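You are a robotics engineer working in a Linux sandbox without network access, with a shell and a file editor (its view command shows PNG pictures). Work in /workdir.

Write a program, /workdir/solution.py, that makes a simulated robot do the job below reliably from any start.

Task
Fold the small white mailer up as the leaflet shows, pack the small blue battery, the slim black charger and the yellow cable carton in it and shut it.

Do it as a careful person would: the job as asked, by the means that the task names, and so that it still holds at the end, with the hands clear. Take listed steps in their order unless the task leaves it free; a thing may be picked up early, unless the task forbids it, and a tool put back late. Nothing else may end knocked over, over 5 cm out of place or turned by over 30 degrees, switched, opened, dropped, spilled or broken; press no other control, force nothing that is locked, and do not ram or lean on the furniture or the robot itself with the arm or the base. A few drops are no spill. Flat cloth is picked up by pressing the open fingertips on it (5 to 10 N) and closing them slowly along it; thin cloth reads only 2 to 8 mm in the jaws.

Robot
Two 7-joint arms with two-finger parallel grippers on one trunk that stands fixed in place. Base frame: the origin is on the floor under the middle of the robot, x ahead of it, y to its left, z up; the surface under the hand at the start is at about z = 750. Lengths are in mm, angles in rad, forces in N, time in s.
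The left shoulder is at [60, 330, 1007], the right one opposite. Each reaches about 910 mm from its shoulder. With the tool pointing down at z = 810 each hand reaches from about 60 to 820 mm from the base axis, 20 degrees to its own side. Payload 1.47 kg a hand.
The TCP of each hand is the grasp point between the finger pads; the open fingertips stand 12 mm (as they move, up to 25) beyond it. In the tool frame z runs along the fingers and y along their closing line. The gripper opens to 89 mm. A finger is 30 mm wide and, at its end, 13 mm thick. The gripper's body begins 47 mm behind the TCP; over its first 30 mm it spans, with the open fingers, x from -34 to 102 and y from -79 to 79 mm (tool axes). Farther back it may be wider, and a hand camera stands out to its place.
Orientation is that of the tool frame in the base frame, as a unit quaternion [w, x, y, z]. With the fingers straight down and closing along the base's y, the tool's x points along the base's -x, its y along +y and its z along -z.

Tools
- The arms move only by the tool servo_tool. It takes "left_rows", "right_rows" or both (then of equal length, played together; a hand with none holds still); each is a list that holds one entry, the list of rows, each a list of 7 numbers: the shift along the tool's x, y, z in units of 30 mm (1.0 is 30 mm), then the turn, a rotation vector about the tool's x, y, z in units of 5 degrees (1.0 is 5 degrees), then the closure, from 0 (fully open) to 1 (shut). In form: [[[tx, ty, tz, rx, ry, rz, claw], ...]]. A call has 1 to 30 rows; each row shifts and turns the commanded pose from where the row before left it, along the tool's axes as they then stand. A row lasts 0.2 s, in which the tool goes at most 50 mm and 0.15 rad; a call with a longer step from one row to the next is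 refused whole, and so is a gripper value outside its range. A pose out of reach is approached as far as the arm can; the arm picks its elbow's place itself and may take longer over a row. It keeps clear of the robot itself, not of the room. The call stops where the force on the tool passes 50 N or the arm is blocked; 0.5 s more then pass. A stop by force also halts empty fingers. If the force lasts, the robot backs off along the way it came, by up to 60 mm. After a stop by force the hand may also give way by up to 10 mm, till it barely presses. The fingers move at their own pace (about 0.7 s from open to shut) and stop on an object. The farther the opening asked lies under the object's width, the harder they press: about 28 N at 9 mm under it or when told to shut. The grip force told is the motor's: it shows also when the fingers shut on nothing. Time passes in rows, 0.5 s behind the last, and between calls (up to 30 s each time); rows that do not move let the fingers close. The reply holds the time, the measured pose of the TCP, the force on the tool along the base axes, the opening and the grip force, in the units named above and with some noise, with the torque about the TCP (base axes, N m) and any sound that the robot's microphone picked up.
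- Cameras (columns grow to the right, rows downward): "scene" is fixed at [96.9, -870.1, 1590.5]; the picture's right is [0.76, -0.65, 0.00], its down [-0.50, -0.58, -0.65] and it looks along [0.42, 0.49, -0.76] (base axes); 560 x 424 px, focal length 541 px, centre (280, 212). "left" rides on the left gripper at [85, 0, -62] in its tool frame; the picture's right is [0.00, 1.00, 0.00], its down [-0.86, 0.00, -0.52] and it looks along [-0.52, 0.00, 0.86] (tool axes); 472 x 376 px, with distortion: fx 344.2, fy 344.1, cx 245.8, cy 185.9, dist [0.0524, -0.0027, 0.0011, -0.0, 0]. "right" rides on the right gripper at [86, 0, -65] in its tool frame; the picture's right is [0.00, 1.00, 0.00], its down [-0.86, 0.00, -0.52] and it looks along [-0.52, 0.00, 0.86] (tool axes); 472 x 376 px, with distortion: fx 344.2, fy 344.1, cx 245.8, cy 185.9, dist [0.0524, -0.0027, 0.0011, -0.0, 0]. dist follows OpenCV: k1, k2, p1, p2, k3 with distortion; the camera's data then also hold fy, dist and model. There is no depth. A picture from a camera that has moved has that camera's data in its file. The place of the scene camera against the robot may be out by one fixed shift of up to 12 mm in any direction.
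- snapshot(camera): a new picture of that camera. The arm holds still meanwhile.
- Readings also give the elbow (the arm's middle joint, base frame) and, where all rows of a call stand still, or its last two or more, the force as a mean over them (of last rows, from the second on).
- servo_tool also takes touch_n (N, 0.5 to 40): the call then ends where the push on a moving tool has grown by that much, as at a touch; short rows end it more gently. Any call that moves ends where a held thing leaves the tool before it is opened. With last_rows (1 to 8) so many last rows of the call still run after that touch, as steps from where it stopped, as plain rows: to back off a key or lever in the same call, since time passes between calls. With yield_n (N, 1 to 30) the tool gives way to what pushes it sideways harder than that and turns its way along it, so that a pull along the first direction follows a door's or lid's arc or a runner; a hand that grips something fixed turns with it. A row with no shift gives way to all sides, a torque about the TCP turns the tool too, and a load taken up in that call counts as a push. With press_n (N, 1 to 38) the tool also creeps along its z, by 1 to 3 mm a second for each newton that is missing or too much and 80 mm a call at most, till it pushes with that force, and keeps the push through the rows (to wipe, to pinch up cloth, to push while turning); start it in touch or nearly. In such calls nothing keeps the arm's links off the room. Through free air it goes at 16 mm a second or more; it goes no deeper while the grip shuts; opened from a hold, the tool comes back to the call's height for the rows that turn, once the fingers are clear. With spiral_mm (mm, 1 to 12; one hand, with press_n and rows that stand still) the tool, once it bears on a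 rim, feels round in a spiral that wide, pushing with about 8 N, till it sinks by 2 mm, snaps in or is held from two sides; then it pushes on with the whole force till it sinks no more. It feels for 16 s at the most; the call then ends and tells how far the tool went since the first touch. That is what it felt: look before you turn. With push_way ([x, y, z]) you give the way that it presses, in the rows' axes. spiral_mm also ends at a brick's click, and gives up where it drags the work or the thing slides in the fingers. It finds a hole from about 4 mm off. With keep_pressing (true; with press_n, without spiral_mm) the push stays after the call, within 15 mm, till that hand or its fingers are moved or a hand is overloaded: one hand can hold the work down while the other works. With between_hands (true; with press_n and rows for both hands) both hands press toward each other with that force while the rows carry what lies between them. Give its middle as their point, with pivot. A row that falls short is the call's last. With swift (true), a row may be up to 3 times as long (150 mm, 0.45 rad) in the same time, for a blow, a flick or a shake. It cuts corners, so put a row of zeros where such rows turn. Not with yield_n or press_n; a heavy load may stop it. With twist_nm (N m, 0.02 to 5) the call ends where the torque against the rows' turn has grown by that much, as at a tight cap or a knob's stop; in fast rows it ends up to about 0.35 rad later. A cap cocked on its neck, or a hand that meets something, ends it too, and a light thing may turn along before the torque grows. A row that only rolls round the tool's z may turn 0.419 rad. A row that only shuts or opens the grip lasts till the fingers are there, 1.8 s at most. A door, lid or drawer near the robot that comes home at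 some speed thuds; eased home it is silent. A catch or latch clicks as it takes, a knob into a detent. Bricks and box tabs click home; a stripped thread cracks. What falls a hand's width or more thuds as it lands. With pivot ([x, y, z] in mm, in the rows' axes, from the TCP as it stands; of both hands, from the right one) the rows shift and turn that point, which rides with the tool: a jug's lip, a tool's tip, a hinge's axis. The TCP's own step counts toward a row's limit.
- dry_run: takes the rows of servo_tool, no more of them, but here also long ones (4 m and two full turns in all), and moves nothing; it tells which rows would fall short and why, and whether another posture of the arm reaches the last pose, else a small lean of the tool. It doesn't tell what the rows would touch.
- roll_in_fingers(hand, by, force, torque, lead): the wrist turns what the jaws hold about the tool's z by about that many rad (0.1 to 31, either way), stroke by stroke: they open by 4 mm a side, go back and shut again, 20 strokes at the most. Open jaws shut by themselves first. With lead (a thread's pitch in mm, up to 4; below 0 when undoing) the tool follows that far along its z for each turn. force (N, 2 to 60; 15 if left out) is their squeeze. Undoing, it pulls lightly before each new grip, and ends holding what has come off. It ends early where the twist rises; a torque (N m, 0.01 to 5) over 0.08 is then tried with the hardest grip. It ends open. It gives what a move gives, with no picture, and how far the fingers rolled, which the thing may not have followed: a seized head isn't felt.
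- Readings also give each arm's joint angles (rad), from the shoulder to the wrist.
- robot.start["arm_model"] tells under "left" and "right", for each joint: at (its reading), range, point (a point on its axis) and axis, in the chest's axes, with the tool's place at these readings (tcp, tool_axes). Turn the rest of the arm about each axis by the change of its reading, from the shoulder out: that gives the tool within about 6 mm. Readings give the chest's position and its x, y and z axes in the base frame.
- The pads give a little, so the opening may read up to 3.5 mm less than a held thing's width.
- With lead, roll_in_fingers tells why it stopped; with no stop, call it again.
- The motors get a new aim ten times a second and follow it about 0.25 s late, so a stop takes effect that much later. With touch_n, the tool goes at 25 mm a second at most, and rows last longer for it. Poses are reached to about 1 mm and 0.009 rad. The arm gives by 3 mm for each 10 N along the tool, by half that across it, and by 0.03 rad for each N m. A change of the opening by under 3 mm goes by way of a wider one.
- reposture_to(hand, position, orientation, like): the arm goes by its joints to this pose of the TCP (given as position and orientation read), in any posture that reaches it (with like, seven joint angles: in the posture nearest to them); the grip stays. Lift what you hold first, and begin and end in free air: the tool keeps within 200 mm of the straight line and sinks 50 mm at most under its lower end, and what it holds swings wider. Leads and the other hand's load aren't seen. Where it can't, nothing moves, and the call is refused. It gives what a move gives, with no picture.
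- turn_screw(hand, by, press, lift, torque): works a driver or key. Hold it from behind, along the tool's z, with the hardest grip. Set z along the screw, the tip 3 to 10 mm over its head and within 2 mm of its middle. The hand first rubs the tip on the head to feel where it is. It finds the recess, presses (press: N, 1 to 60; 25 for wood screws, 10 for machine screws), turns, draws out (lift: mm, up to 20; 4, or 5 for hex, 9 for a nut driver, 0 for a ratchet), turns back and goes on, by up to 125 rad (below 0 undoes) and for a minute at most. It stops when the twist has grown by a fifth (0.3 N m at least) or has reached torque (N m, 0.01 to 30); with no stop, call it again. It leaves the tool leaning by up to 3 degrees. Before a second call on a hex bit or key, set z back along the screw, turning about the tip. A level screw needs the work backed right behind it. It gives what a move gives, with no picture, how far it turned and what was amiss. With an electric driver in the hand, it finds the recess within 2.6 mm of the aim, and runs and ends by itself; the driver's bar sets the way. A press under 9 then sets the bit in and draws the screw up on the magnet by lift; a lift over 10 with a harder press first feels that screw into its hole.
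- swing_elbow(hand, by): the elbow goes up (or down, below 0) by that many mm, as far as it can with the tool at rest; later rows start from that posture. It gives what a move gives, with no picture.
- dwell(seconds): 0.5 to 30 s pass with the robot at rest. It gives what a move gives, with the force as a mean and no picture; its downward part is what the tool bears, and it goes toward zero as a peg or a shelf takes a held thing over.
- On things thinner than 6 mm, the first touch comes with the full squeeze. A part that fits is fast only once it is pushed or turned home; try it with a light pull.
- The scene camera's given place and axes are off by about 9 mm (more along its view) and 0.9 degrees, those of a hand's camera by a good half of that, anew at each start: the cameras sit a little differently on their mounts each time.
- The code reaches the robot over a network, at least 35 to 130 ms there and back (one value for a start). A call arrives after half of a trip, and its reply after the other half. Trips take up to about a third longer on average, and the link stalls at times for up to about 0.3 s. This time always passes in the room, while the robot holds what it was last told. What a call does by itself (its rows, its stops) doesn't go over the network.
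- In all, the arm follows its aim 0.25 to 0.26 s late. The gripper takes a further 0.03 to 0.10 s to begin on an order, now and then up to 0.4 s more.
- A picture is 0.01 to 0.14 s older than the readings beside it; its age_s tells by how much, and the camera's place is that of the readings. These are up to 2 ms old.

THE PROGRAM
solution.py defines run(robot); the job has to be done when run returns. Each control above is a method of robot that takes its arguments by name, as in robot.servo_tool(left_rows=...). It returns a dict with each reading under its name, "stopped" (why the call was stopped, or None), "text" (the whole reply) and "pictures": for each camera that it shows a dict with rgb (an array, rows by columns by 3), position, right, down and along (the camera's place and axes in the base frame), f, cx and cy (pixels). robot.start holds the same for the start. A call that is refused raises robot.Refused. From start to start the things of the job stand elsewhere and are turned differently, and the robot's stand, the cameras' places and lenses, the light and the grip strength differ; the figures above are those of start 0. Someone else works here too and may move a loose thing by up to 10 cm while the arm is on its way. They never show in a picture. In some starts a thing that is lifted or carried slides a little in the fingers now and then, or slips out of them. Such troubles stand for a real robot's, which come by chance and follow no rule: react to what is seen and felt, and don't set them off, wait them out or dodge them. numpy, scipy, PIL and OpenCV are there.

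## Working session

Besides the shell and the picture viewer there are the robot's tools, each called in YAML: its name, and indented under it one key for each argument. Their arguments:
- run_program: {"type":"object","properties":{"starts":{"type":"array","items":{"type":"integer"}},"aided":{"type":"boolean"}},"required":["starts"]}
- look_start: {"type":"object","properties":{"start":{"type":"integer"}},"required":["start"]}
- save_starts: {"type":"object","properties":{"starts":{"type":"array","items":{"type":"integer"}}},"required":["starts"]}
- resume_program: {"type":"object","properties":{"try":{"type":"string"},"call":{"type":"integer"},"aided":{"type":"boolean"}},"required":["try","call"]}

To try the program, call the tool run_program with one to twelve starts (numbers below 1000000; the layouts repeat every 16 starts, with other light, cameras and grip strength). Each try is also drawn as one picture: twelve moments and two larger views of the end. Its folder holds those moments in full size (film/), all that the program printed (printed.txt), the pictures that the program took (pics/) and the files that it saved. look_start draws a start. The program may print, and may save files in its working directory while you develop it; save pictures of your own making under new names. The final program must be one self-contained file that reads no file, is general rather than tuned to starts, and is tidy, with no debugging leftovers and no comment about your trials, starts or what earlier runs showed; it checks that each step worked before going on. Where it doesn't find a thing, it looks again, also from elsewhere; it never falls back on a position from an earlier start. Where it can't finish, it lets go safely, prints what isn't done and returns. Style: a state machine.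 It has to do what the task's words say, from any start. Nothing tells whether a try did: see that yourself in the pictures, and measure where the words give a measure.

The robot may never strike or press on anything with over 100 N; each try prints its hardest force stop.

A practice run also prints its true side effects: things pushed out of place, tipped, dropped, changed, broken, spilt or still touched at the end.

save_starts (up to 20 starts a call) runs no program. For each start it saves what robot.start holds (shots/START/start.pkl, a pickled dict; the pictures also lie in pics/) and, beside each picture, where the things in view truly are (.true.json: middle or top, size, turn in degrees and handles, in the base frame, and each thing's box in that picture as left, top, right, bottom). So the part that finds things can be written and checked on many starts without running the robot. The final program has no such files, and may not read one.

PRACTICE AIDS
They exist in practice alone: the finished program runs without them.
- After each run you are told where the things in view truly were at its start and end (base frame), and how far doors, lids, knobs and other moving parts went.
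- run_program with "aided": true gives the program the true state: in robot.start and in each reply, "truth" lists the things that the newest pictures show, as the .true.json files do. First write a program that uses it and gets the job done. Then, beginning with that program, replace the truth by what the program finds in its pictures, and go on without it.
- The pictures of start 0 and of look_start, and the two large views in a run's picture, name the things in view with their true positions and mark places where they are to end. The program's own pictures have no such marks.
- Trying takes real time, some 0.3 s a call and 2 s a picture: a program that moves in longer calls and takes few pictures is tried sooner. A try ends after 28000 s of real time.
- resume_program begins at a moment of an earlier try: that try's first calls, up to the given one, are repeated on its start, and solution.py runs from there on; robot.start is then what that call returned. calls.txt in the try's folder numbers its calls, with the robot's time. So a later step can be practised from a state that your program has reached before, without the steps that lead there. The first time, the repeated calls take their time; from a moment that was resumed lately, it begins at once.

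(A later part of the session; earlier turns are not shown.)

```bash
cd /workdir; cat dev/lib1.py; cat dev/build.sh dev/last.sh
```

```text
import math, time, pickle, sys
from collections import namedtuple
import numpy as np
import cv2
from scipy.spatial.transform import Rotation

X, Y, Z = np.eye(3)
HANDS = ('left', 'right')
SIDE = {'left': -1, 'right': 1}
OTHER = {'left': 'right', 'right': 'left'}
SHOULDER = {'left': np.array([60., 330.]), 'right': np.array([60., -330.])}
_log = open('log.txt', 'w')
def log(*a): print(*a, file=_log, flush=True)
def vec(*a): return np.array(a, float)
def unit(v): return np.asarray(v, float) / np.linalg.norm(v)
def sind(a): return math.sin(math.radians(a))
def cosd(a): return math.cos(math.radians(a))
def wrap(a): return (a + 180) % 360 - 180
def heading(v): return math.degrees(math.atan2(v[1], v[0]))
def flat(azimuth): return vec(cosd(azimuth), sind(azimuth), 0)
def expm(rotvec): return Rotation.from_rotvec(rotvec).as_matrix()
def logm(R): return Rotation.from_matrix(R).as_rotvec()
def rot(axis, deg): return expm(unit(axis) * math.radians(deg))
def tip_length(claw):
    return float(np.interp(claw, np.linspace(0, 1, 9), [12.1, 16.4, 19.6, 22.0, 23.8, 24.9, 25.4, 25.2, 24.4]))
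def claw_for(width): return 1 - width / 88.9
def upright(azimuth):
    x = flat(azimuth)
    return np.column_stack([x, np.cross(-Z, x), -Z])
def grip(camera, lean_to=0., lean=0.):
    return rot(flat(lean_to + 90), lean) @ upright(camera)
def swing_twist(R):
    axis = np.cross(-Z, R[:, 2]); n = np.linalg.norm(axis)
    swing = axis / n * math.atan2(n, -R[2, 2]) if n > 1e-9 else np.zeros(3)
    return swing, heading(expm(-swing) @ R[:, 0])

Way = namedtuple('Way', 'p R claw rows')
def tip_at(point, R, claw=1., off=(0, 0, 0), rows=1):
    return Way(vec(*point) - R @ (vec(*off) + tip_length(claw) * Z), R, claw, rows)
def mirrored(w, side):
    if side > 0: return w
    M = np.diag([-1., 1, 1])
    return w._replace(p=M @ w.p, R=M @ w.R @ np.diag([1., -1, 1]))

class Bot:
    def __init__(s, robot):
        global BOT; BOT = s
        s.r = robot; s.last = robot.start; s.card = {}; s.tag = ''; s.mock = type(robot).__name__ == 'Fake'
        s.claw = {h: min(1., max(0., claw_for(robot.start[h+'_width']))) for h in HANDS}
        for h in HANDS:
            if robot.start[h+'_gripper_force'] > 10: s.claw[h] = 1.
        s.n = 0; s.o = vec(0, 0, 0); s.F = np.eye(3); s.truth = {}
        s.cmd = {h: s.wpose(h) for h in HANDS}; s.note(robot.start)
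    def note(s, r):
        for t in r.get('truth', []): s.truth[t['name']] = t
    def wpose(s, h):
        w, x, y, z = s.last[h+'_orientation']
        return vec(*s.last[h+'_position']), Rotation.from_quat([x, y, z, w]).as_matrix()
    def loc(s, p, R): return s.F.T @ (p - s.o), s.F.T @ R
    def pose(s, h): return s.loc(*s.wpose(h))
    def aim(s, h): return Way(*s.loc(*s.cmd[h]), s.claw[h], 1)
    def tip(s, h):
        p, R = s.pose(h); return p + R[:, 2] * tip_length(claw_for(s.last[h+'_width']))
    def force(s, h): return s.F.T @ vec(*s.last.get(h+'_mean force', s.last[h+'_ft_force']))
    def plan(s, h, ways, step, turn):
        p, R = s.cmd[h]; claw = s.claw[h]; poses = []
        swing, az = swing_twist(R)
        bearing = lambda p, R: heading((p - 200 * R[:, 2])[:2] - SHOULDER[h])
        free = bearing(p, R) - SIDE[h] * math.degrees(s.last[h+'_joint angles'][6])
        az = free + wrap(az - free)
        for w in ways:
            p1, R1 = s.o + s.F @ w.p, s.F @ w.R
            swing1, az1 = swing_twist(R1)
            near = az + wrap(az1 - az); mid = bearing(p1, R1)
            az1 = near if abs(wrap(az1 - az)) < 25 else mid + wrap(az1 - mid)
            claw = claw if w.claw is None else w.claw
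            angle = math.hypot(np.linalg.norm(swing1 - swing), math.radians(az1 - az))
            n = max(w.rows, math.ceil(np.linalg.norm(p1 - p) / step - 1e-6), math.ceil(angle / turn))
            for t in np.arange(1, n + 1) / n:
                poses.append((p + t * (p1 - p), expm(swing + t * (swing1 - swing)) @ upright(az + t * (az1 - az)), claw))
            p, swing, az = p1, swing1, az1
        return poses
    def go(s, ways, step=40., turn=0.12, **kw):
        plan = {h: s.plan(h, w, step, turn) for h, w in ways.items() if w}
        n = max(map(len, plan.values()))
        for ps in plan.values(): ps += [ps[-1]] * (n - len(ps))
        for i in range(0, n, 30):
            rows = {}; dist = {}
            for h, ps in plan.items():
                p, R = s.cmd[h]; out = []; dist[h] = 0
                for p1, R1, claw in ps[i:i+30]:
                    out.append([round(float(x), 5) for x in (*(R.T @ (p1 - p) / 30), *(np.degrees(logm(R.T @ R1)) / 5), claw)])
                    dist[h] += np.linalg.norm(p1 - p); p, R = p1, R1
                rows[h + '_rows'] = [out]; s.claw[h] = claw; s.cmd[h] = (p, R)
            s.last = s.r.servo_tool(**rows, **kw); s.n += 1; s.note(s.last)
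            odd = [l for l in s.last['text'].split('\n') if l.split(':')[0].replace('left_','').replace('right_','') not in ('clock','position','orientation','ft_force','torque','width','gripper_force','joint angles','elbow','chest position','chest axes','mean force','still pressing with') and 'stops so far' not in l and 'allow a turn' not in l and 'as much as was asked' not in l]
            if odd: log('   ODD', s.n, [o.replace('approached as far as the arm can', '')[:170] for o in odd], [np.round(s.last[h+'_joint angles'], 1).tolist() for h in HANDS] if 'reach' in str(odd) else '')
            bad = s.last['stopped'] or any('out of reach' in l for l in odd)
            for h in plan:
                p, R = s.wpose(h); q, S = s.cmd[h]
                if bad or 'press_n' in kw or 'yield_n' in kw: s.cmd[h] = (p, R)
                elif np.linalg.norm(s.last[h+'_ft_force']) < 2.5:
                    g = min(0.7, 0.1 + dist[h] / 150)
                    s.cmd[h] = (q + g * (p - q), expm(0.5 * logm(R @ S.T)) @ S)
            if bad and 'touch_n' not in kw: raise RuntimeError('stopped')
            if bad: return False
        return True
    def fast(s, ways): return s.go(ways, step=80., turn=0.33, swift=True)
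    def shifted(s, h, d=(0, 0, 0), claw=None, rows=1):
        w = s.aim(h); return Way(w.p + vec(*d), w.R, claw, rows)
    def by(s, h, d=(0, 0, 0), claw=None, rows=1, **kw): return s.go({h: [s.shifted(h, d, claw, rows)]}, **kw)
    def way(s, h, d): return [float(x) for x in s.aim(h).R.T @ unit(d)]
    def press(s, h, n, d=-Z, rows=3, keep=True):
        return s.by(h, rows=rows, press_n=n, keep_pressing=keep, push_way=s.way(h, d))
    def snap(s, cam):
        r = s.r.snapshot(camera=cam); s.n += 1; s.note(r); s.shot = r
        return r
    def say(s, tag, hs=HANDS):
        if s.mock: s.r.rec[-1]['tag'] = tag
        L = s.last; f = lambda a: '(' + ' '.join('%.1f' % x for x in a) + ')'
        log(f'[{s.n}] {tag} t={L["clock"]}', *[f'{h[0]}: {f(s.tip(h))} F{f(s.force(h))} w{L[h+"_width"]}' for h in hs], s.angles(L))
    def angles(s, r):
        o = ' '.join(f"{''.join(w[0] for w in t['name'][19:].split())}={t['now']:.0f}" for t in r.get('truth', []) if 'now' in t and 'mailer' in t['name'] and abs(t['now']) > 0.6)
        for t in r.get('truth', []):
            if t['name'] == 'small white mailer': o += f" M={np.round(s.F.T @ (vec(*t['centre']) - s.o))} y{t['yaw']:.0f} t{t['tilt']}"
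        return o
    def true_frame(s):
        t = s.truth['small white mailer']; s.o = vec(*t['centre'][:2], 750.); s.F = rot(Z, t['yaw'])
    def dry(s, ways, step=40., turn=0.12):
        plan = {h: s.plan(h, w, step, turn) for h, w in ways.items() if w}
        n = max(map(len, plan.values())); rows = {}
        for h, ps in plan.items():
            ps += [ps[-1]] * (n - len(ps)); p, R = s.cmd[h]; out = []
            for p1, R1, claw in ps:
                out.append([round(float(x), 5) for x in (*(R.T @ (p1 - p) / 30), *(np.degrees(logm(R.T @ R1)) / 5), claw)]); p, R = p1, R1
            rows[h + '_rows'] = [out]
        return s.r.dry_run(**rows), plan
#!/bin/bash
cd /workdir/dev; cat "$@" > /workdir/solution.py; python3 -m py_compile /workdir/solution.py
#!/bin/bash
cd /workdir; date +%T; for d in $(ls -d runs/* | tail -${1:-1}); do echo $d; cut -c1-${2:-230} $d/log.txt; done
```

```bash
cd /workdir; cat dev/s1.py; cat dev/r1.py
```

```text
CARD = 2.8
CREASE = 51.6        # front and back creases, from the middle of the floor
WALL = 62.7
TIP = (15., 8.3)     # half sizes of the shut fingertips

def corner(point, R, towards, rows=1):
    """Shut fingers with the edge of their tip that lies `towards` a direction at `point`."""
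    return tip_at(point, R, off=(math.copysign(TIP[0], R[:, 0] @ towards), 0, 0), rows=rows)

class Job:
    def __init__(s, robot):
        s.b = Bot(robot); s.b.true_frame(); s.b.floor = 0
    def own(s, h, w): return mirrored(w, SIDE[h])
    def bear(s, h, F): return s.b.shifted(h, np.clip((s.b.force(h) - F) / 2.1, -13, 13), rows=2)
    def settle(s, h, F, n=2):
        for i in range(n): s.b.go({h: [s.bear(h, F)]})
    def press(s, h, point, R, force, first=False):
        b = s.b; at = lambda z: corner(vec(*point, z), R, -Z)
        b.go({h: [at(14 if first else 6)]})
        if b.by(h, (0, 0, -24 if first else -9), step=2, touch_n=2.5) and not b.mock: raise RuntimeError('no touch')
        b.say('touch', [h])
        s.settle(h, vec(0, 0, force))
    def lever(s, h, holder, edge, inward, radius, push, end, hold_force=0):
        """Pushes on a flat panel's edge and lifts it by friction about its crease."""
        b = s.b; R = b.aim(h).R
        b.go({h: [corner(edge - 4 * inward + 3.5 * Z, R, inward)]})
        on_table = not b.by(h, (0, 0, -5), step=1.3, touch_n=2)
        b.by(h, (0, 0, 0.6 if on_table else 2.3))
        for i in range(7):
            ways = {h: [b.shifted(h, inward * (3.5 if push > 10 else 2.5) + Z * (0.7 if b.force(h)[2] > 2 else 0), rows=2)]}
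            if hold_force: ways[holder] = [s.bear(holder, hold_force * Z + inward * (3 - 0.4 * b.force(h) @ inward))]
            b.go(ways); b.say('push')
            if -b.force(h) @ inward > 0.7 * push or (b.mock and i == 0): break
        else: return 0.
        start = b.tip(h); angle = 0.; reach = radius - push / 1.6
        arc = lambda a: reach * (sind(a) * Z - cosd(a) * inward)
        for i in range(14):
            out = sind(angle) * Z - cosd(angle) * inward
            step = min(4 + 3.5 * i, 12, end + 2 - angle)
            b.go({h: [b.shifted(h, arc(angle + step) - arc(angle) - out * np.clip((push - b.force(h) @ out) / 2, -3, 4) * (not b.mock), rows=3)]})
            d = b.tip(h) - start; now = heading((radius - d @ inward, d[2])); b.say(f'up {now:.0f}')
            if b.force(h) @ out < 0.25 * push and not b.mock: return angle
            angle = now
            if angle > end - 2: break
        return angle
    def front_wall(s, worker, lean_to):
        b = s.b; holder = OTHER[worker]; side = SIDE[worker]; m = lambda w: s.own(worker, w)
        RH = grip(lean_to, lean_to, 25); P = grip(90)
        b.fast({holder: [corner(vec(-12 * side, 30, 150) + 90 * flat(lean_to), RH, -Z), corner((-12 * side, 30, 25), RH, -Z)],
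                worker: [m(corner((60, -150, 150), P, Y))]})
        b.go({worker: [m(corner((22, -120, 25), P, Y))]})
        s.press(holder, (-12 * side, 30), RH, 32, True); b.say('held')
        got = s.lever(worker, holder, vec(22 * side, -CREASE - WALL, 0), Y, WALL, 14, 50, 32)
        b.card['fw'] = 21
        P = grip(90, 270, 18)
        def at(a, r):
            wall = lambda a, r: vec(50, -CREASE - r * cosd(a) - 1.4 * sind(a), 1.4 + r * sind(a) - 1.4 * cosd(a))
            point = wall(a, r) if a > 72 else wall(a, WALL) + P[:, 2] * min(WALL - r, wall(a, WALL)[2] - 12)
            return m(corner(point, P, Y))
        first = at(21, 48)
        b.go({worker: [b.shifted(worker, (0, -25, 12), rows=2), first._replace(p=first.p + vec(0, -16, 25)), first._replace(p=first.p + vec(0, -16, 0))]}); b.say('behind')
        path = [at(a, np.interp(a, (72, 130), (46, 55))) for a in np.linspace(21, 130, 14)]
        b.go({worker: path}); b.card['fw'] = 130; b.say('130')
        for dz in (-12, -6, -5, -5):
            b.by(worker, (0, 1, dz), rows=3); b.card['fw'] = 146; b.say('down')
            if b.force(worker)[2] > 19: break
        b.go({worker: [path[-1]._replace(rows=2), path[-4], path[-7], path[-9], path[-9]._replace(p=path[-9].p + vec(0, -10, 50))]}); b.card['fw'] = 78; b.say('rest')
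        b.fast({holder: [b.shifted(holder, (0, 0, 30), rows=2), corner((-45 * side, 84, 25), RH, -Z)], worker: [b.shifted(worker, (0, 0, 20), rows=3), s.jaws(worker, 42, 95, -8)]})
        s.clamp(worker, 0)
        s.press(holder, (-45 * side, 84), RH, 25); b.say('back held')
        w = b.aim(worker); arc = lambda a: w._replace(p=w.p + 2 * CREASE * vec(0, 1 - cosd(a), sind(a)))
        b.go({worker: [arc(a) for a in np.linspace(5, 54, 9)] + [arc(54)]}); b.say('reverse')
        b.go({worker: [arc(a) for a in (45, 36, 28, 20)]}); b.say('eased')
        b.go({holder: [b.shifted(holder, (0, 0, 20), rows=3), b.shifted(holder, vec(0, 0, 90) + 20 * flat(lean_to))], worker: [arc(20)._replace(rows=3), arc(0)._replace(rows=2)]}); b.card['bw'] = 22; b.say('let go')
    def jaws(s, h, width, z, v=0., lean=0., u=50):
        return s.own(h, tip_at((u, -CREASE + v, z), grip(0, 0, lean), claw_for(width)))
    def clamp(s, h, force=15, lean=0.):
        b = s.b; z = 6.5 + TIP[0] * sind(lean)
        b.go({h: [s.jaws(h, 42, 80, -8, lean), s.jaws(h, 42, z, -8, lean)] + [s.jaws(h, w, z, v, lean) for w, v in ((30, -7), (20, -6), (12, -4), (6, -1.5), (0, 0), (0, 0), (0, 0))]})
        b.card['fw'] = 90; b.say('pinched')
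        if force:
            b.by(h, (0, 0, -3.5 - force / 1.6), rows=4); b.say('clamped')
    def unclamp(s, h, lean=0.):
        b = s.b; z = 6.5 + TIP[0] * sind(lean)
        b.go({h: [s.jaws(h, 0, z, 0, lean)._replace(rows=2)] + [s.jaws(h, w, z, v, lean) for w, v in ((8, -2), (16, -5), (28, -7), (42, -8), (42, -8))] + [s.jaws(h, 42, 90, -8, lean)]})
        b.card['fw'] = 78; b.say('released')
    def park(s, h, claw=1.): return s.own(h, tip_at((230, -20, 170), grip(20), claw))
    def carry(s, worker, place):
        b = s.b; holder = OTHER[worker]; w = b.aim(worker); F0 = b.F
        b.o, b.F = vec(*place, b.o[2]), rot(Z, -90); turn = b.F.T @ F0; up = 75 * Z
        b.fast({holder: [b.shifted(holder, (0, 0, 60)), s.park(holder)]})
        b.go({worker: [b.shifted(worker, up, rows=4)]}); b.say('lifted')
        b.go({worker: [w._replace(p=turn @ w.p + up, R=turn @ w.R), w._replace(p=w.p + up, rows=2)]}, step=30)
        b.go({worker: [w._replace(rows=5)]}); b.say('carried')
    def back_wall(s, worker):
        b = s.b; holder = OTHER[worker]; m = lambda w: s.own(worker, w)
        RH = s.own(holder, Way(Z, grip(0, 0, 25), 1, 1)).R; spot = (185 * SIDE[holder], 0)
        b.fast({holder: [corner((*spot, 25), RH, -Z)]})
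        s.press(holder, spot, RH, 25)
        s.unclamp(worker)
        P = grip(90, 0, 15)
        def at(a, r, back=0.):
            wall = lambda r: vec(35, CREASE + r * cosd(a) + 1.4 * sind(a) + back, 1.4 + r * sind(a) - 1.4 * cosd(a))
            return m(corner(wall(r) if a > 90 else wall(217) - (217 - r) * Z, P, -Y))
        first = at(22, 190, 22)
        b.fast({worker: [first._replace(p=vec(90 * SIDE[worker], 0, 170)), first._replace(p=first.p + 90 * Z)]})
        b.go({worker: [first]}); b.say('behind')
        up = [at(a, 190) for a in np.linspace(22, 118, 17)]
        down = [at(a, r) for a, r in ((124, 175), (128, 150), (131, 125), (132, 100), (132, 78), (132, 55))]
        b.go({worker: up}); b.card['bw'] = 118; b.say('118')
        b.go({worker: down}); b.card['bw'] = 132; b.say('132')
        for dz in (-12, -6, -5, -5):
            b.by(worker, (0, -1, dz), rows=3); b.card['bw'] = 146; b.say('down')
            if b.force(worker)[2] > 19: break
        b.go({worker: [down[-1]._replace(rows=2)] + down[-2::-1] + [up[-1]]}); b.card['bw'] = 118
        b.go({worker: [at(a, 190) for a in (108, 98, 88, 78, 70)] + [at(70, 240)]}); b.card['bw'] = 77; b.say('rest')
        b.fast({worker: [m(tip_at((90, 20, 260), grip(45), 1.)), s.jaws(worker, 42, 130, -8, 15)]})
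        s.clamp(worker, 15, 15)
        b.fast({holder: [b.shifted(holder, (0, 0, 25), rows=2), b.shifted(holder, (15 * SIDE[holder], 0, 60))]})
    def ears(s, h):
        b = s.b; m = lambda w: s.own(h, w); n = 'lr'[h == 'right']
        for back, z in ((1, 16), (-1, 22)):
            def at(a, r=36., clear=0., up=0.):
                az = -np.interp(a, (80, 145), (0, 35)) if back > 0 else 0.
                R = grip(az, az, 33); along = flat(-back * a); normal = flat(back * (90 - a))
                half = TIP[0] * abs(R[:, 0] @ normal) + TIP[1] * abs(R[:, 1] @ normal)
                return m(tip_at(vec(84.7, back * CREASE, z + up) + r * along + (1.4 + half + clear) * normal, R))
            first = at(0, 38, 20)
            b.fast({h: [first._replace(p=first.p + vec(75 * SIDE[h], 0, 25))]})
            b.go({h: [first]}); b.say('behind')
            name = n + 'fb'[back > 0] + 'e'
            for a0, a1 in ((0, 48), (60, 96), (108, 152)):
                b.go({h: [at(a) for a in np.linspace(a0, a1, 5)]}); b.card[name] = a1; b.say(f'ear {a1}')
            b.go({h: [at(a) for a in (135, 115, 95, 78)] + [at(70, 36, 12), at(70, 36, 45, 10)]}); b.card[name] = 80; b.say('rest')
    def side_wall(s, h):
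        b = s.b; side = SIDE[h]; m = lambda w: s.own(h, w); n = 'lr'[h == 'right']
        P = grip(180)
        b.fast({h: [m(corner((235, -22, 120), P, -X)), m(corner((222, -22, 25), P, -X))]})
        got = s.lever(h, OTHER[h], vec(217.7 * side, -22, 0), -side * X, 129.5, 6.5, 48)
        b.card[n + 'ow'] = 18
        def at(u, z, az=270, lean=0., width=0., rows=1):
            return m(tip_at((u, -10, z), grip(az, 0, lean), claw_for(width), off=(0, 0, 0), rows=rows))
        b.go({h: [b.shifted(h, (35 * side, 0, 15), rows=2)]}); b.say('off')
        b.fast({h: [at(250, 60, 255), at(245, 10, 255)]})
        up = [at(88.2 + 129.5 * cosd(a) + 12, max(10, 129.5 * sind(a) - 22), 255 + a / 6, a / 9) for a in np.linspace(16, 90, 11)]
        b.go({h: up}); b.card[n + 'ow'] = 90; b.say('upright')
        over = [at(86 - 44 * sind(a) + 8 + 1.4 * cosd(a), 64.5 + 44 * cosd(a) + 2 * sind(a), 270, 10) for a in np.linspace(5, 80, 7)]
        b.go({h: over}); b.card[n + 'wt'] = 80; b.say('over')
        b.snap('scene')
        inner = 86 - 44 * sind(80) + 8
        b.go({h: [at(inner + w / 2, 74 - w / 2 * sind(10), 270, 10, w) for w in (10, 20, 30, 40, 50, 56, 56)]}); b.say('opened')
        b.go({h: [at(inner + 28, z, 270, 10, 56) for z in np.linspace(62, 22, 6)]}); b.card[n + 'iw'] = 60; b.say('down')
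        b.snap('scene')
        b.go({h: [at(np.interp(w, (7, 56), (84.8, inner + 28)), 20, 270, 10 * w / 56, w) for w in (48, 40, 32, 24, 17, 11, 5, 0, 0, 0)]}); b.card[n + 'iw'] = 90; b.card[n + 'wt'] = 90; b.say('squeezed')
        b.go({h: [at(84.8, 20, 270, 0, w) for w in (14, 22, 30, 36, 36)]}); b.say('opened')
        b.go({h: [at(84.8, 100, 270, 0, 36)]}); b.say('clear')
        b.snap('scene')
def run(robot):
    j = Job(robot); b = j.b; W, A = 'right', 'left'
    try:
        j.front_wall(W, 180)
        j.carry(W, (395, 20))
        j.back_wall(W)
        j.ears(A)
        j.unclamp(W, 15); b.fast({W: [j.park(W)]})
        b.fast({A: [b.shifted(A, (0, 0, 80)), j.jaws(A, 42, 110, -8, 15)]}); j.clamp(A, 15, 15)
        j.ears(W); j.side_wall(W)
    except RuntimeError as e: log('ABORT', e)
```

```bash
cd /workdir; cat dev/mock.py; cat dev/geo.py; cat dev/vis.py; cat dev/mont.py
```

```text
"""kinematic replay of solution.py: clearances per call. usage: mock.py [start] [first call shown]"""
import sys,os,pickle,importlib.util; sys.path.insert(0,'/workdir/dev')
import numpy as np, geo
from geo import *
os.makedirs('/tmp/mock',exist_ok=True); os.chdir('/tmp/mock')
sp=importlib.util.spec_from_file_location('sol','/workdir/solution.py'); sol=importlib.util.module_from_spec(sp); sp.loader.exec_module(sol)
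HS=('left','right')
class Fake:
    mock=True
    class Refused(Exception): pass
    def __init__(s,n):
        s.start=pickle.load(open(f'/workdir/shots/{n}/start.pkl','rb')); s.rec=[]; s.t=0
        s.start['truth']=[dict(name='small white mailer',centre=[484,35,751],yaw=-90,tilt=0)]
        s.P={h:(V(*s.start[h+'_position']),Rot.from_quat(np.roll(s.start[h+'_orientation'],-1)).as_matrix(),0.) for h in HS}
        s.q={h:np.array(s.start[h+'_joint angles']) for h in HS}
    def reply(s):
        r=dict(text='',stopped=None,clock=round(s.t,1),pictures={})
        for h in HS:
            p,R,c=s.P[h]; r.update({h+'_position':p,h+'_orientation':np.roll(Rot.from_matrix(R).as_quat(),1),h+'_width':88.9*(1-c),h+'_ft_force':[0,0,0],h+'_torque':[0,0,0],h+'_gripper_force':0,h+'_joint angles':s.q[h]})
        return r
    def snapshot(s,camera): return s.reply()
    def dwell(s,seconds): return s.reply()
    def servo_tool(s,left_rows=None,right_rows=None,**kw):
        b=sol.BOT; rows=dict(left=left_rows,right=right_rows); n=len((left_rows or right_rows)[0]); seq=[]
        for i in range(n):
            info={}; hit=False
            for h in HS:
                if not rows[h]: continue
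                w=rows[h][0][i]; p,R,c=s.P[h]
                lim=3 if kw.get('swift') else 1
                assert 30*np.linalg.norm(w[:3])<=50*lim and np.radians(5*np.linalg.norm(w[3:6]))<=.15*lim,('row too long',w)
                s.P[h]=(p+R@V(*w[:3])*30,R@Rot.from_rotvec(np.radians(V(*w[3:6])*5)).as_matrix(),w[6])
                q,e=ik(h,*s.P[h][:2],s.q[h],it=25); q[6]=s.q[h][6]+(q[6]-s.q[h][6]+np.pi)%(2*np.pi)-np.pi; s.q[h]=q; info[h]=(q.copy(),e)
                if 'touch_n' in kw: hit|=bool(near(b.loc(*s.P[h][:2])+(w[6],),b.card,0))
            seq.append((dict(s.P),info))
            if hit: break
        s.t+=.2*len(seq)+.6
        s.rec.append(dict(seq=seq,o=b.o.copy(),F=b.F.copy(),card=dict(b.card),tag=b.tag,t=s.t)); return s.reply()
def report(f,first=0,lim=5):
    for k,c in enumerate(f.rec):
        if k+1<first: continue
        nx=f.rec[min(k+1,len(f.rec)-1)]; hh=999; worst={}; j7={}; err=0; n=len(c['seq']); j4=9
        for i,(P,info) in enumerate(c['seq']):
            t=(i+1)/n; ang={a:c['card'].get(a,0)*(1-t)+nx['card'].get(a,0)*t for a in {*c['card'],*nx['card']}}
            L={h:(c['F'].T@(P[h][0]-c['o']),c['F'].T@P[h][1],P[h][2]) for h in HS}
            if np.linalg.norm(L['left'][0]-L['right'][0])<330: hh=min(hh,handhand(L['left'],L['right']))
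            for h in HS:
                if h not in info and ang==c['card']: continue
                for d,a,g in near(L[h],ang,lim):
                    key=h[0]+':'+a+'/'+g.rstrip('0123456789+-'); worst[key]=min(worst.get(key,99),d)
            for h,(q,e) in info.items():
                j7[h[0]]=max(j7.get(h[0],0),round(np.degrees(q[6])),key=abs); err=max(err,e); j4=min(j4,q[3])
        print(k+1,c['tag'],'t%.0f'%c['t'],'hh%.0f'%hh if hh<60 else '',*['%sj7=%d'%x for x in j7.items() if abs(x[1])>140],'REACH%.0f'%err if err>2 else '','j4=%.1f'%j4 if j4<.7 else '',*['%s%.0f'%x for x in sorted(worst.items(),key=lambda x:x[1])[:6]])
def pics(f,calls,az=-60,el=25):
    ims=[]
    for k in calls:
        c=f.rec[k-1]; P=c['seq'][-1][0]; nx=f.rec[min(k,len(f.rec)-1)]
        ims.append(draw(nx['card'],[(c['F'].T@(P[h][0]-c['o']),c['F'].T@P[h][1],P[h][2]) for h in HS],az,el)); cv2.putText(ims[-1],str(k),(5,20),0,.7,(255,255,0),2)
    save('a',ims,min(4,len(ims)))
if __name__=='__main__':
    f=Fake(8); sol.run(f); report(f,int(sys.argv[1]) if len(sys.argv)>1 else 0)
    if len(sys.argv)>2: pics(f,eval(sys.argv[2]),*map(float,sys.argv[3:]))
import numpy as np, cv2, pickle, math
from scipy.spatial.transform import Rotation as Rot
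X,Y,Z=np.eye(3)
def V(*a): return np.array(a,float)
def unit(v): v=np.asarray(v,float); return v/np.linalg.norm(v)
def rot(axis,deg): return Rot.from_rotvec(unit(axis)*math.radians(deg)).as_matrix()
def sind(a): return math.sin(math.radians(a))
def cosd(a): return math.cos(math.radians(a))
def tipz(claw): return float(np.interp(claw,[0,.125,.25,.375,.5,.625,.75,.875,1],[12.1,16.4,19.6,22.0,23.8,24.9,25.4,25.2,24.4]))
def hold(cam,lean_to=0,lean=0):
    """camera azimuth cam (deg from +u, ccw), hand leaning by lean towards azimuth lean_to"""
    x=V(cosd(cam),sind(cam),0); R=np.column_stack([x,np.cross(-Z,x),-Z])
    return rot(V(-sind(lean_to),cosd(lean_to),0),lean)@R
def at(point,R,claw=1.,off=(0,0,0)): return (V(*point)-R@(V(*off)+V(0,0,tipz(claw))),R,claw)
H=1.4
def panels():
    P={}
    P['base']=(None,None,None,[(-88.2,-51.6),(88.2,-51.6),(88.2,51.6),(-88.2,51.6)])
    P['fw']=('base',(0,-51.6),-X,[(-84.7,-51.6),(84.7,-51.6),(84.7,-114.4),(10.5,-114.4),(7,-106.5),(0,-104),(-7,-106.5),(-10.5,-114.4),(-84.7,-114.4)])
    P['bw']=('base',(0,51.6),X,[(-84.7,51.6),(84.7,51.6),(84.7,114.4),(-84.7,114.4)])
    P['l']=('bw',(0,114.4),X,[(-77.3,114.4),(77.3,114.4),(77.3,214),(-77.3,214)])
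    P['tf']=('l',(0,214),X,[(-72,214),(72,214),(72,250),(69,260),(62,266.5),(52,269),(-52,269),(-62,266.5),(-69,260),(-72,250)])
    for s,n in((1,'r'),(-1,'l')):
        m=lambda pts:[(s*a,b) for a,b in pts]
        P[n+'ow']=('base',(s*88.2,0),-s*Y,m([(88.2,-52),(151.3,-52),(151.3,52),(88.2,52)]))
        P[n+'wt']=(n+'ow',(s*151.3,0),-s*Y,m([(151.3,-48.5),(158.1,-48.5),(158.1,48.5),(151.3,48.5)]))
        P[n+'iw']=(n+'wt',(s*158.1,0),-s*Y,m([(158.1,-48.2),(217.7,-45.3),(217.7,-9),(221,-9),(221,9),(217.7,9),(217.7,45.3),(158.1,48.2)]))
        ear=[(84.7,54.3),(130,54.3),(132.5,57),(132.5,95.5),(107.5,110.3),(84.7,111.3)]
        P[n+'fe']=('fw',(s*84.7,0),-s*Y,m([(a,-b) for a,b in ear]))
        P[n+'be']=('bw',(s*84.7,0),-s*Y,m(ear))
        P[n+'lw']=('l',(s*77.3,0),-s*Y,m([(77.3,116.5),(88,118),(100,124),(112,134),(122,146),(130.5,159),(130.5,186.5),(77.3,205)]))
    return P
PAN=panels()
def frames(ang):
    T={}
    for n,(par,piv,ax,_) in PAN.items():
        if par is None: T[n]=(np.eye(3),np.zeros(3)); continue
        R0,t0=T[par]; R=rot(ax,ang.get(n,0)); c=V(*piv,H)
        T[n]=(R0@R,R0@(c-R@c)+t0)
    return T
def _samples(poly,d=4):
    p=np.array(poly,float); out=[]
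    for a,b in zip(p,np.roll(p,-1,0)):
        n=max(1,int(np.linalg.norm(b-a)/2.5)); out+= [a+(b-a)*k/n for k in range(n)]
    for x in np.arange(p[:,0].min(),p[:,0].max(),d):
        for y in np.arange(p[:,1].min(),p[:,1].max(),d):
            if cv2.pointPolygonTest(p.astype('f4'),(x,y),False)>0: out.append((x,y))
    o=np.array(out); return np.c_[o,np.full(len(o),H)]
SAM={n:_samples(v[3]) for n,v in PAN.items()}
def boxes(claw):
    w=44.45*(1-claw); t=tipz(claw); B=[]
    def add(n,lo,hi,R=np.eye(3),o=np.zeros(3)):
        lo,hi=np.minimum(lo,hi),np.maximum(lo,hi); B.append((n,o+R@(lo+hi)/2,R,(hi-lo)/2))
    for s in(1,-1):
        add('pad%+d'%s,V(-15,s*w,t-42),V(15,s*(w+8.3),t))
        add('back%+d'%s,V(-8,s*w,t-44),V(8,s*(w+13),t-8))
        add('link',V(-9,s*(w+2),t-72),V(9,s*(w+19),t-40))
        add('heel',V(-7,-8,-30),V(7,8,6),rot(X,s*38),V(0,s*(w+11),t-44))
        add('knuckle',V(-8,s*52,-92),V(8,s*80,-45))
    add('body',V(-34,-52,-150),V(34,52,-47))
    add('xbox',V(-56,-20,-135),V(-34,20,-80))
    C=np.column_stack([[0.856,0,0.517],[0,1,0],[-0.517,0,0.856]])
    add('cam',V(-16,-16,-30),V(16,16,2),C,V(85,0,-63))
    add('arm',V(-6,-8,-45),V(6,8,45),rot(Y,48),V(65,0,-112))
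    add('wrist',V(-45,-45,-290),V(45,45,-150))
    return B
def sdf(P,pose):
    p,R,claw=pose[:3]; L=(P-p)@R; out={}
    for n,c,S,h in boxes(claw):
        q=np.abs((L-c)@S)-h; d=np.linalg.norm(np.maximum(q,0),axis=1)+np.minimum(q.max(1),0)
        out[n]=min(out.get(n,1e9),d.min())
    return out
_g=np.array([(a,b,c) for a in np.linspace(-1,1,7) for b in np.linspace(-1,1,7) for c in np.linspace(-1,1,7) if max(abs(a),abs(b),abs(c))>.99])
def points(pose):
    p,R,claw=pose[:3]; return {n+str(i):(c+(_g*h)@S.T)@R.T+p for i,(n,c,S,h) in enumerate(boxes(claw))}
def handhand(a,b): return min(min(sdf(np.vstack(list(points(a).values())),b).values()),min(sdf(np.vstack(list(points(b).values())),a).values()))
def near(pose,ang,lim=12):
    T=frames(ang); out=[]
    for n,(R,t) in T.items():
        for k,d in sdf(SAM[n]@R.T+t,pose).items():
            if d-H<lim: out.append((round(d-H,1),n,k))
    for k,P in points(pose).items():
        if P[:,2].min()<lim: out.append((round(P[:,2].min(),1),'table',k))
    return sorted(out)
def show(out): return ' '.join(f'{n}/{k}:{d:.0f}' for d,n,k in out)
# ---- arm
AM=pickle.load(open('/workdir/shots/0/start.pkl','rb'))['arm_model']
def fk(h,q):
    m=AM[h]; R=np.eye(3); t=np.zeros(3); ax=[];pt=[]
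    for i in range(7):
        a,c=V(*m['axis'][i]),V(*m['point'][i]); ax.append(R@a); pt.append(R@c+t+V(0,0,1007))
        S=Rot.from_rotvec(unit(a)*(q[i]-m['at'][i])).as_matrix(); t=t+R@(c-S@c); R=R@S
    return R@V(*m['tcp'])+t+V(0,0,1007),R@np.array(m['tool_axes']).T,np.array(ax),np.array(pt)
def ik(h,p,R,q0,it=80,free7=True):
    q=np.array(q0,float); rg=np.array(AM[h]['range'])
    for _ in range(it):
        a,S,ax,pt=fk(h,q); e=np.r_[(p-a)/300,Rot.from_matrix(R@S.T).as_rotvec()]
        J=np.r_[np.cross(ax,a-pt).T/300,ax.T]; Ji=J.T@np.linalg.inv(J@J.T+1e-3*np.eye(6))
        g=np.zeros(7); g[2]=-0.2*q[2]
        d=Ji@e+(np.eye(7)-np.linalg.pinv(J)@J)@g; q+=d*min(1,0.3/max(abs(d).max(),1e-9))
        q[:6]=np.clip(q[:6],rg[:6,0],rg[:6,1])
    a,S,_,_=fk(h,q); q[6]=(q[6]+np.pi)%(2*np.pi)-np.pi
    return q,np.linalg.norm(p-a)+300*np.linalg.norm(Rot.from_matrix(R@S.T).as_rotvec())
Q0=[0.5,0,0,2.0,0,1.2,0]
def reach(h,pose,xb=450,yb=30,yaw=-90):
    F=rot(Z,yaw); return ik(h,V(xb,yb,750)+F@pose[0],F@pose[1],Q0)
def draw(ang,poses,az=-60,el=25,size=420,sc=1.1,c0=(0,0,90)):
    d=V(cosd(el)*cosd(az),cosd(el)*sind(az),sind(el)); r=unit(np.cross(Z,d)); up=np.cross(d,r)
    im=np.full((size,size,3),(150,120,70),np.uint8); zb=np.full((size,size),-1e9); yy,xx=np.mgrid[:size,:size]
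    def face(P,col):
        P=P-V(*c0); q=np.c_[size/2+sc*P@r,size/2-sc*P@up]; z=P@d
        A=np.c_[q,np.ones(len(q))]; k,_,rk,_=np.linalg.lstsq(A,z,rcond=None)
        m=np.zeros((size,size),'u1'); cv2.fillPoly(m,[np.round(q).astype('i4')],1); cv2.polylines(m,[np.round(q).astype('i4')],True,2)
        zz=np.clip(k[0]*xx+k[1]*yy+k[2],z.min(),z.max()); v=(m>0)&(zz>zb-0.3); zb[v]=zz[v]
        im[v&(m==1)]=col; im[v&(m==2)]=np.array(col)*0.5
    for n,(R,t) in frames(ang).items():
        P=np.c_[np.array(PAN[n][3]),np.full(len(PAN[n][3]),H)]@R.T+t; face(P,np.full(3,190+60*abs(R[:,2]@unit((.3,-.5,.8)))))
    for j,pose in enumerate(poses):
        p,R,claw=pose[:3]
        for n,c,S,h in boxes(claw):
            for a in range(3):
                for s in(1,-1):
                    P=np.array([np.roll([s,i,k],a) for i,k in((-1,-1),(-1,1),(1,1),(1,-1))])*h
                    face((P@S.T+c)@R.T+p,np.array([(90,120,220),(220,100,90)][j%2])*(0.6+0.13*a))
    return im
def save(n,ims,cols=4):
    ims=list(ims); ims+=[ims[0]*0]*(-len(ims)%cols)
    cv2.imwrite('/workdir/pics/'+n+'.png',np.vstack([np.hstack(ims[i:i+cols]) for i in range(0,len(ims),cols)])[:,:,::-1])
import json,cv2,numpy as np,glob
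def load(path):
    c=json.load(open(path[:-4]+'.json')); c={k:(np.array(v,float) if isinstance(v,list) else v) for k,v in c.items()}
    c['rgb']=cv2.imread(path)[:,:,::-1].copy(); return c
def project(c,P):
    P=np.asarray(P,float); d=P-c['position']; z=d@c['along']; x=d@c['right']/z; y=d@c['down']/z
    if 'dist' in c:
        k1,k2,p1,p2,k3=c['dist']; r2=x*x+y*y; g=1+k1*r2+k2*r2*r2+k3*r2**3
        x,y=x*g+2*p1*x*y+p2*(r2+2*x*x),y*g+p1*(r2+2*y*y)+2*p2*x*y
    return np.stack([c['cx']+c['f']*x,c['cy']+c.get('fy',c['f'])*y],-1),z
def ortho(c,o,u,v,ur,vr,s):
    U,V=np.meshgrid(np.arange(ur[0],ur[1],1/s),np.arange(vr[1],vr[0],-1/s))
    P=np.asarray(o,float)+U[...,None]*np.asarray(u)+V[...,None]*np.asarray(v)
    q,z=project(c,P); q[z<1]=-10
    return cv2.remap(c['rgb'],q[...,0].astype('f4'),q[...,1].astype('f4'),cv2.INTER_CUBIC)
def grid(im,ur,vr,s,step=20):
    im=im.copy()
    for a in range(int(np.ceil(ur[0]/step))*step,ur[1],step):
        x=int((a-ur[0])*s); cv2.putText(im,str(a),(x-8,10),0,0.35,(255,255,0),1)
        for b in range(int(np.ceil(vr[0]/step))*step,vr[1],step):
            y=int((vr[1]-b)*s); im[max(y-1,0):y+1,max(x-1,0):x+1]=(255,0,0); cv2.putText(im,str(b),(0,y+3),0,0.35,(255,255,0),1)
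    return im
def save(n,im): cv2.imwrite('/workdir/pics/'+n+'.png',im[:,:,::-1])
import sys,cv2,numpy as np
# usage: mont.py out cols scale files...  (suffix @r rotates 180)
out,cols,sc=sys.argv[1],int(sys.argv[2]),float(sys.argv[3])
ims=[]
for f in sys.argv[4:]:
    r=f.endswith('@r'); f=f[:-2] if r else f
    im=cv2.imread(f)
    if r: im=im[::-1,::-1].copy()
    im=cv2.resize(im,None,fx=sc,fy=sc,interpolation=cv2.INTER_CUBIC if sc>1 else cv2.INTER_AREA)
    cv2.putText(im,f.split('/')[-1][:-4],(4,14),0,0.5,(0,255,255),1); ims.append(im)
H=max(i.shape[0] for i in ims); W=max(i.shape[1] for i in ims)
rows=(len(ims)+cols-1)//cols
M=np.zeros((rows*H,cols*W,3),np.uint8)
for k,i in enumerate(ims): M[k//cols*H:k//cols*H+i.shape[0],k%cols*W:k%cols*W+i.shape[1]]=i
cv2.imwrite('/workdir/pics/'+out+'.png',M)
```

View /workdir/runs/025_start8/film.png

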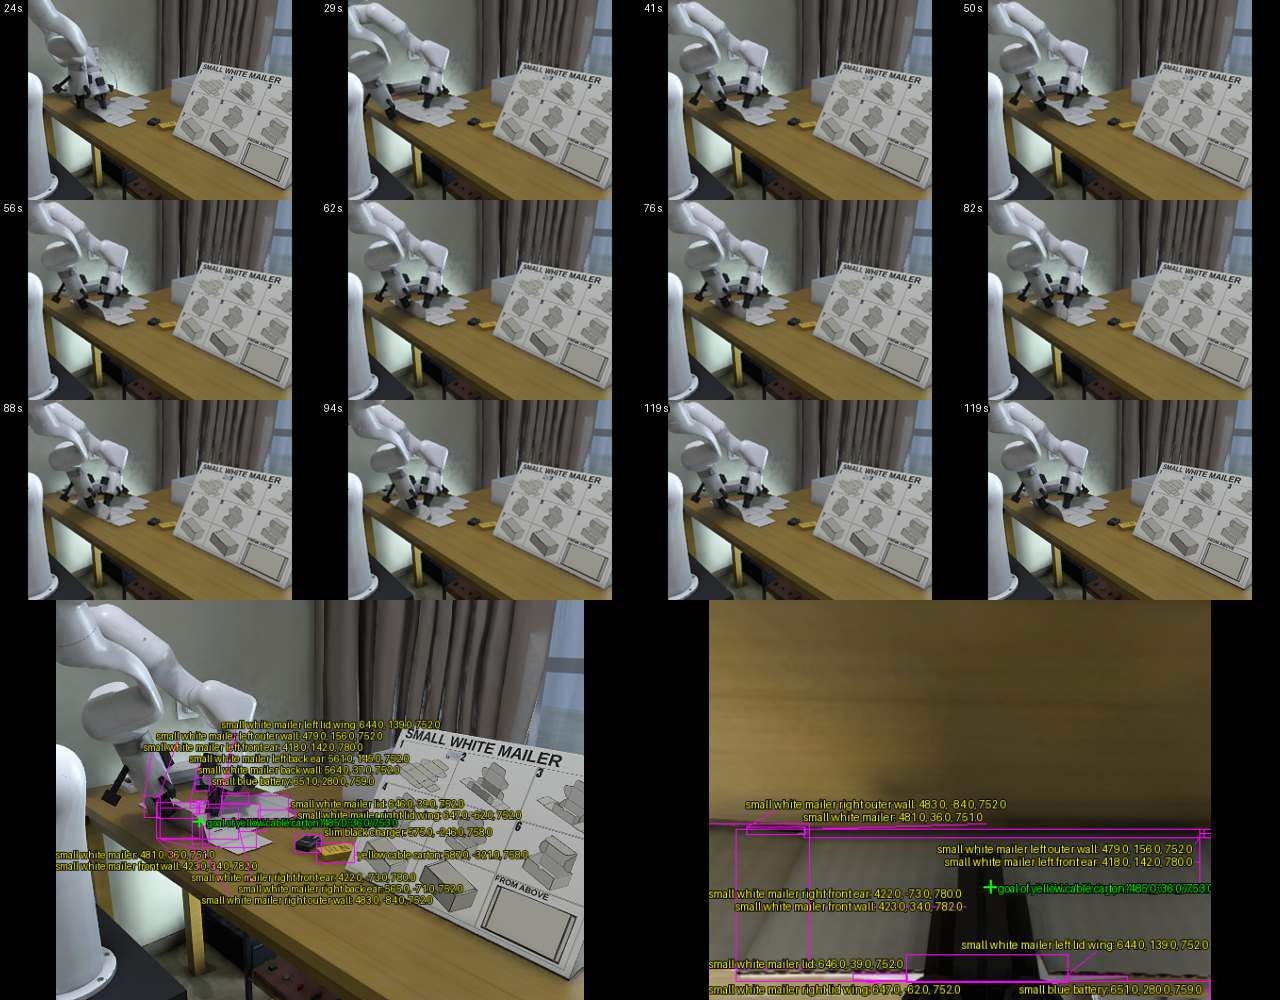

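```bash
cd /workdir; cat dev/e9.py | head -70; cut -c1-220 runs/025_start8/log.txt | head -70
```

```text
def run(robot):
    b = Bot(robot); b.true_frame(); hold, lift = 'left', 'right'; P = grip(270)
    def say(t):
        L = b.last; log(t, *[f"{h[0]}: {np.round(b.tip(h),1)} F{np.round(b.force(h),1)} T{np.round(b.F.T @ vec(*L[h+'_torque']),2)}" for h in HANDS], b.angles(L))
    for RH, mode in ((grip(180, 180, 25), 'keep'), (grip(180, 180, 25), 'rows'), (grip(90, 135, 20), 'keep'), (grip(90, 135, 20), 'rows')):
        try:
            b.true_frame(); log(mode)
            b.fast({hold: [tip_at((-90, 40, 150), RH), tip_at((-5, 22, 30), RH)], lift: [tip_at((160, -134, 150), P)]})
            b.go({hold: [tip_at((-5, 22, 14), RH)], lift: [tip_at((28, -134, 30), P), tip_at((28, -133, 4), P)]})
            b.by(hold, (0, 0, -12), step=2, touch_n=3)
            b.by(lift, (0, 0, -10), step=1.5, touch_n=2)
            if mode == 'keep': b.press(hold, 22)
            else: b.by(hold, (0, 0, -6), rows=3)
            say('  held')
            for k in range(7):
                w = {lift: [b.shifted(lift, (0, 1.8, 0), rows=2), b.shifted(lift, (0, 1.8, 0), rows=2)]}
                if mode == 'rows': w[hold] = [b.shifted(hold)]
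                b.go(w); say(f'  {k}')
        except RuntimeError: pass
        b.fast({h: [b.shifted(h, (0, -10, 0)), b.shifted(h, (SIDE[h] * 60, -10, 80))] for h in HANDS})
[1] off t=26.2 l: (3.8 21.9 8.9) F(-0.1 5.7 30.1) w0.0 r: (28.7 -134.1 78.8) F(0.0 0.4 -0.5) w0.0 fw=26 M=[0. 0. 1.] y-89 t0
[4] touch t=30.3 l: (-0.7 30.4 9.5) F(0.9 1.1 2.2) w0.0 r: (11.6 -143.0 8.0) F(0.2 0.4 -0.2) w0.0 fw=26 M=[-0. -4.  1.] y-89 t0
[5] press t=31.4 l: (-1.0 30.3 8.6) F(-4.9 -8.9 23.8) w0.0 r: (11.6 -143.3 8.1) F(0.7 0.7 -0.1) w0.0 fw=26 M=[-1. -4.  1.] y-89 t0
[6] press t=32.6 l: (-1.0 30.2 8.5) F(-1.2 1.0 22.7) w0.0 r: (11.6 -143.2 8.1) F(0.0 0.0 0.1) w0.0 fw=26 M=[-1. -4.  1.] y-89 t0
[7] top 60 t=35.4 r: (9.8 -93.8 32.5) F(-0.5 -4.2 0.3) w0.0 fw=58 bw=2 M=[-1. -4.  4.] y-89 t2
[8] half t=37.0 r: (12.8 -106.8 21.3) F(-0.7 -1.9 -0.7) w0.0 fw=42 bw=3 M=[-1. -4.  4.] y-89 t3
[9] rest t=38.6 r: (10.8 -129.3 8.4) F(-0.8 -0.1 -0.6) w0.0 fw=29 M=[-1. -4.  1.] y-89 t0
[10] top 60 t=41.4 r: (11.6 -91.5 32.3) F(-0.2 -3.6 0.4) w0.0 fw=57 bw=4 M=[-1. -4.  5.] y-89 t4
[10] waited t=50.0 r: (11.6 -91.3 32.3) F(-0.2 -3.4 0.3) w0.0 fw=58 bw=4 M=[-0. -4.  5.] y-89 t4
[11] half t=51.5 r: (12.3 -104.3 21.0) F(-0.1 -1.2 -0.8) w0.0 fw=44 bw=3 M=[-0. -4.  4.] y-89 t3
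[12] rest t=53.1 r: (11.4 -129.5 10.4) F(0.3 0.3 0.0) w0.0 fw=31 M=[-0. -4.  1.] y-89 t0
[13] top 75 t=55.9 r: (8.8 -81.9 37.6) F(-0.6 -5.2 0.3) w0.0 fw=66 bw=5 row=1 M=[-0. -4.  6.] y-89 t5
[14] half t=57.5 r: (10.0 -100.8 28.0) F(0.1 -0.9 -0.1) w0.0 fw=47 bw=4 low=1 row=1 M=[-0. -4.  5.] y-89 t4
[15] rest t=59.1 r: (10.4 -129.3 8.7) F(0.8 0.3 0.3) w0.0 fw=34 low=1 row=1 M=[-0. -4.  1.] y-89 t0
[16] top 90 t=61.9 r: (9.8 -69.3 39.8) F(-0.3 -4.2 0.8) w0.0 fw=89 bw=3 row=1 M=[-0. -4.  4.] y-89 t3
[17] half t=63.5 r: (10.4 -93.8 30.8) F(0.1 -0.6 -0.3) w0.0 fw=59 bw=2 row=1 M=[-0. -4.  3.] y-89 t1
[18] rest t=65.0 r: (9.0 -130.3 9.4) F(0.1 -0.4 -0.8) w0.0 fw=44 row=1 M=[-0. -4.  1.] y-89 t0
[19] top 90 t=67.8 r: (8.7 -69.3 41.0) F(-0.4 -3.9 0.2) w0.0 fw=90 bw=3 row=1 M=[-0. -4.  4.] y-89 t3
[19] waited t=76.4 r: (8.8 -69.1 41.0) F(-0.6 -3.7 0.2) w0.0 fw=90 bw=3 row=1 M=[-0. -4.  4.] y-89 t3
[20] half t=78.0 r: (8.7 -95.4 31.6) F(0.2 -0.9 -0.2) w0.0 fw=60 row=1 M=[-0. -4.  2.] y-89 t0
[21] rest t=79.6 r: (10.4 -129.8 9.1) F(0.1 -0.2 0.5) w0.0 fw=52 row=1 M=[-0. -4.  1.] y-89 t0
[22] top 105 t=82.4 r: (10.3 -57.2 38.1) F(0.1 -3.3 0.2) w0.0 fw=108 bw=2 row=1 M=[-0. -4.  3.] y-89 t2
[23] half t=84.0 r: (10.2 -80.0 36.6) F(0.2 -1.8 0.2) w0.0 fw=77 row=1 M=[-0. -4.  2.] y-89 t0
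[24] rest t=85.5 r: (10.5 -119.7 17.6) F(-0.4 0.9 -0.4) w0.0 fw=56 row=1 M=[-0. -4.  1.] y-89 t0
[25] top 120 t=88.3 r: (9.6 -46.2 35.6) F(0.1 -3.6 0.3) w0.0 fw=123 bw=2 row=1 M=[-0. -4.  3.] y-89 t2
[26] half t=89.9 r: (10.6 -71.0 40.4) F(-0.3 -1.7 0.0) w0.0 fw=90 row=1 M=[-0. -4.  2.] y-89 t0
[27] rest t=91.5 r: (10.6 -108.6 30.7) F(-0.9 -0.3 -0.5) w0.0 fw=63 row=1 M=[-0. -4.  1.] y-89 t0
[28] top 135 t=94.3 r: (8.5 -38.1 27.9) F(0.3 -6.8 2.2) w0.0 fw=137 rfe=-4 lfe=-4 M=[-0. -4.  2.] y-89 t0
[29] half t=95.9 r: (7.7 -56.9 38.7) F(0.7 -1.7 0.6) w0.0 fw=109 rfe=-1 lfe=-1 M=[-0. -4.  2.] y-89 t0
[30] rest t=97.5 r: (8.4 -93.7 37.9) F(0.1 0.1 -0.6) w0.0 fw=71 rfe=-1 lfe=-1 M=[-0. -4.  1.] y-89 t0
[31] top 150 t=100.2 r: (9.5 -32.4 22.1) F(3.9 -14.2 11.4) w0.0 fw=146 rfe=-26 lfe=-26 M=[-1. -4.  1.] y-89 t0
[32] half t=101.8 r: (10.4 -46.0 36.4) F(0.6 -1.5 0.8) w0.0 fw=122 rfe=-9 lfe=-9 M=[-1. -4.  1.] y-89 t0
[33] rest t=103.4 r: (10.0 -83.5 40.8) F(-1.0 0.0 0.5) w0.0 fw=78 rfe=-9 lfe=-9 M=[-1. -4.  1.] y-89 t0
[33] later t=119.0 r: (10.2 -83.4 40.6) F(0.0 -0.0 -0.0) w0.0 fw=78 rfe=-9 lfe=-9 M=[-1. -4.  1.] y-89 t0
```

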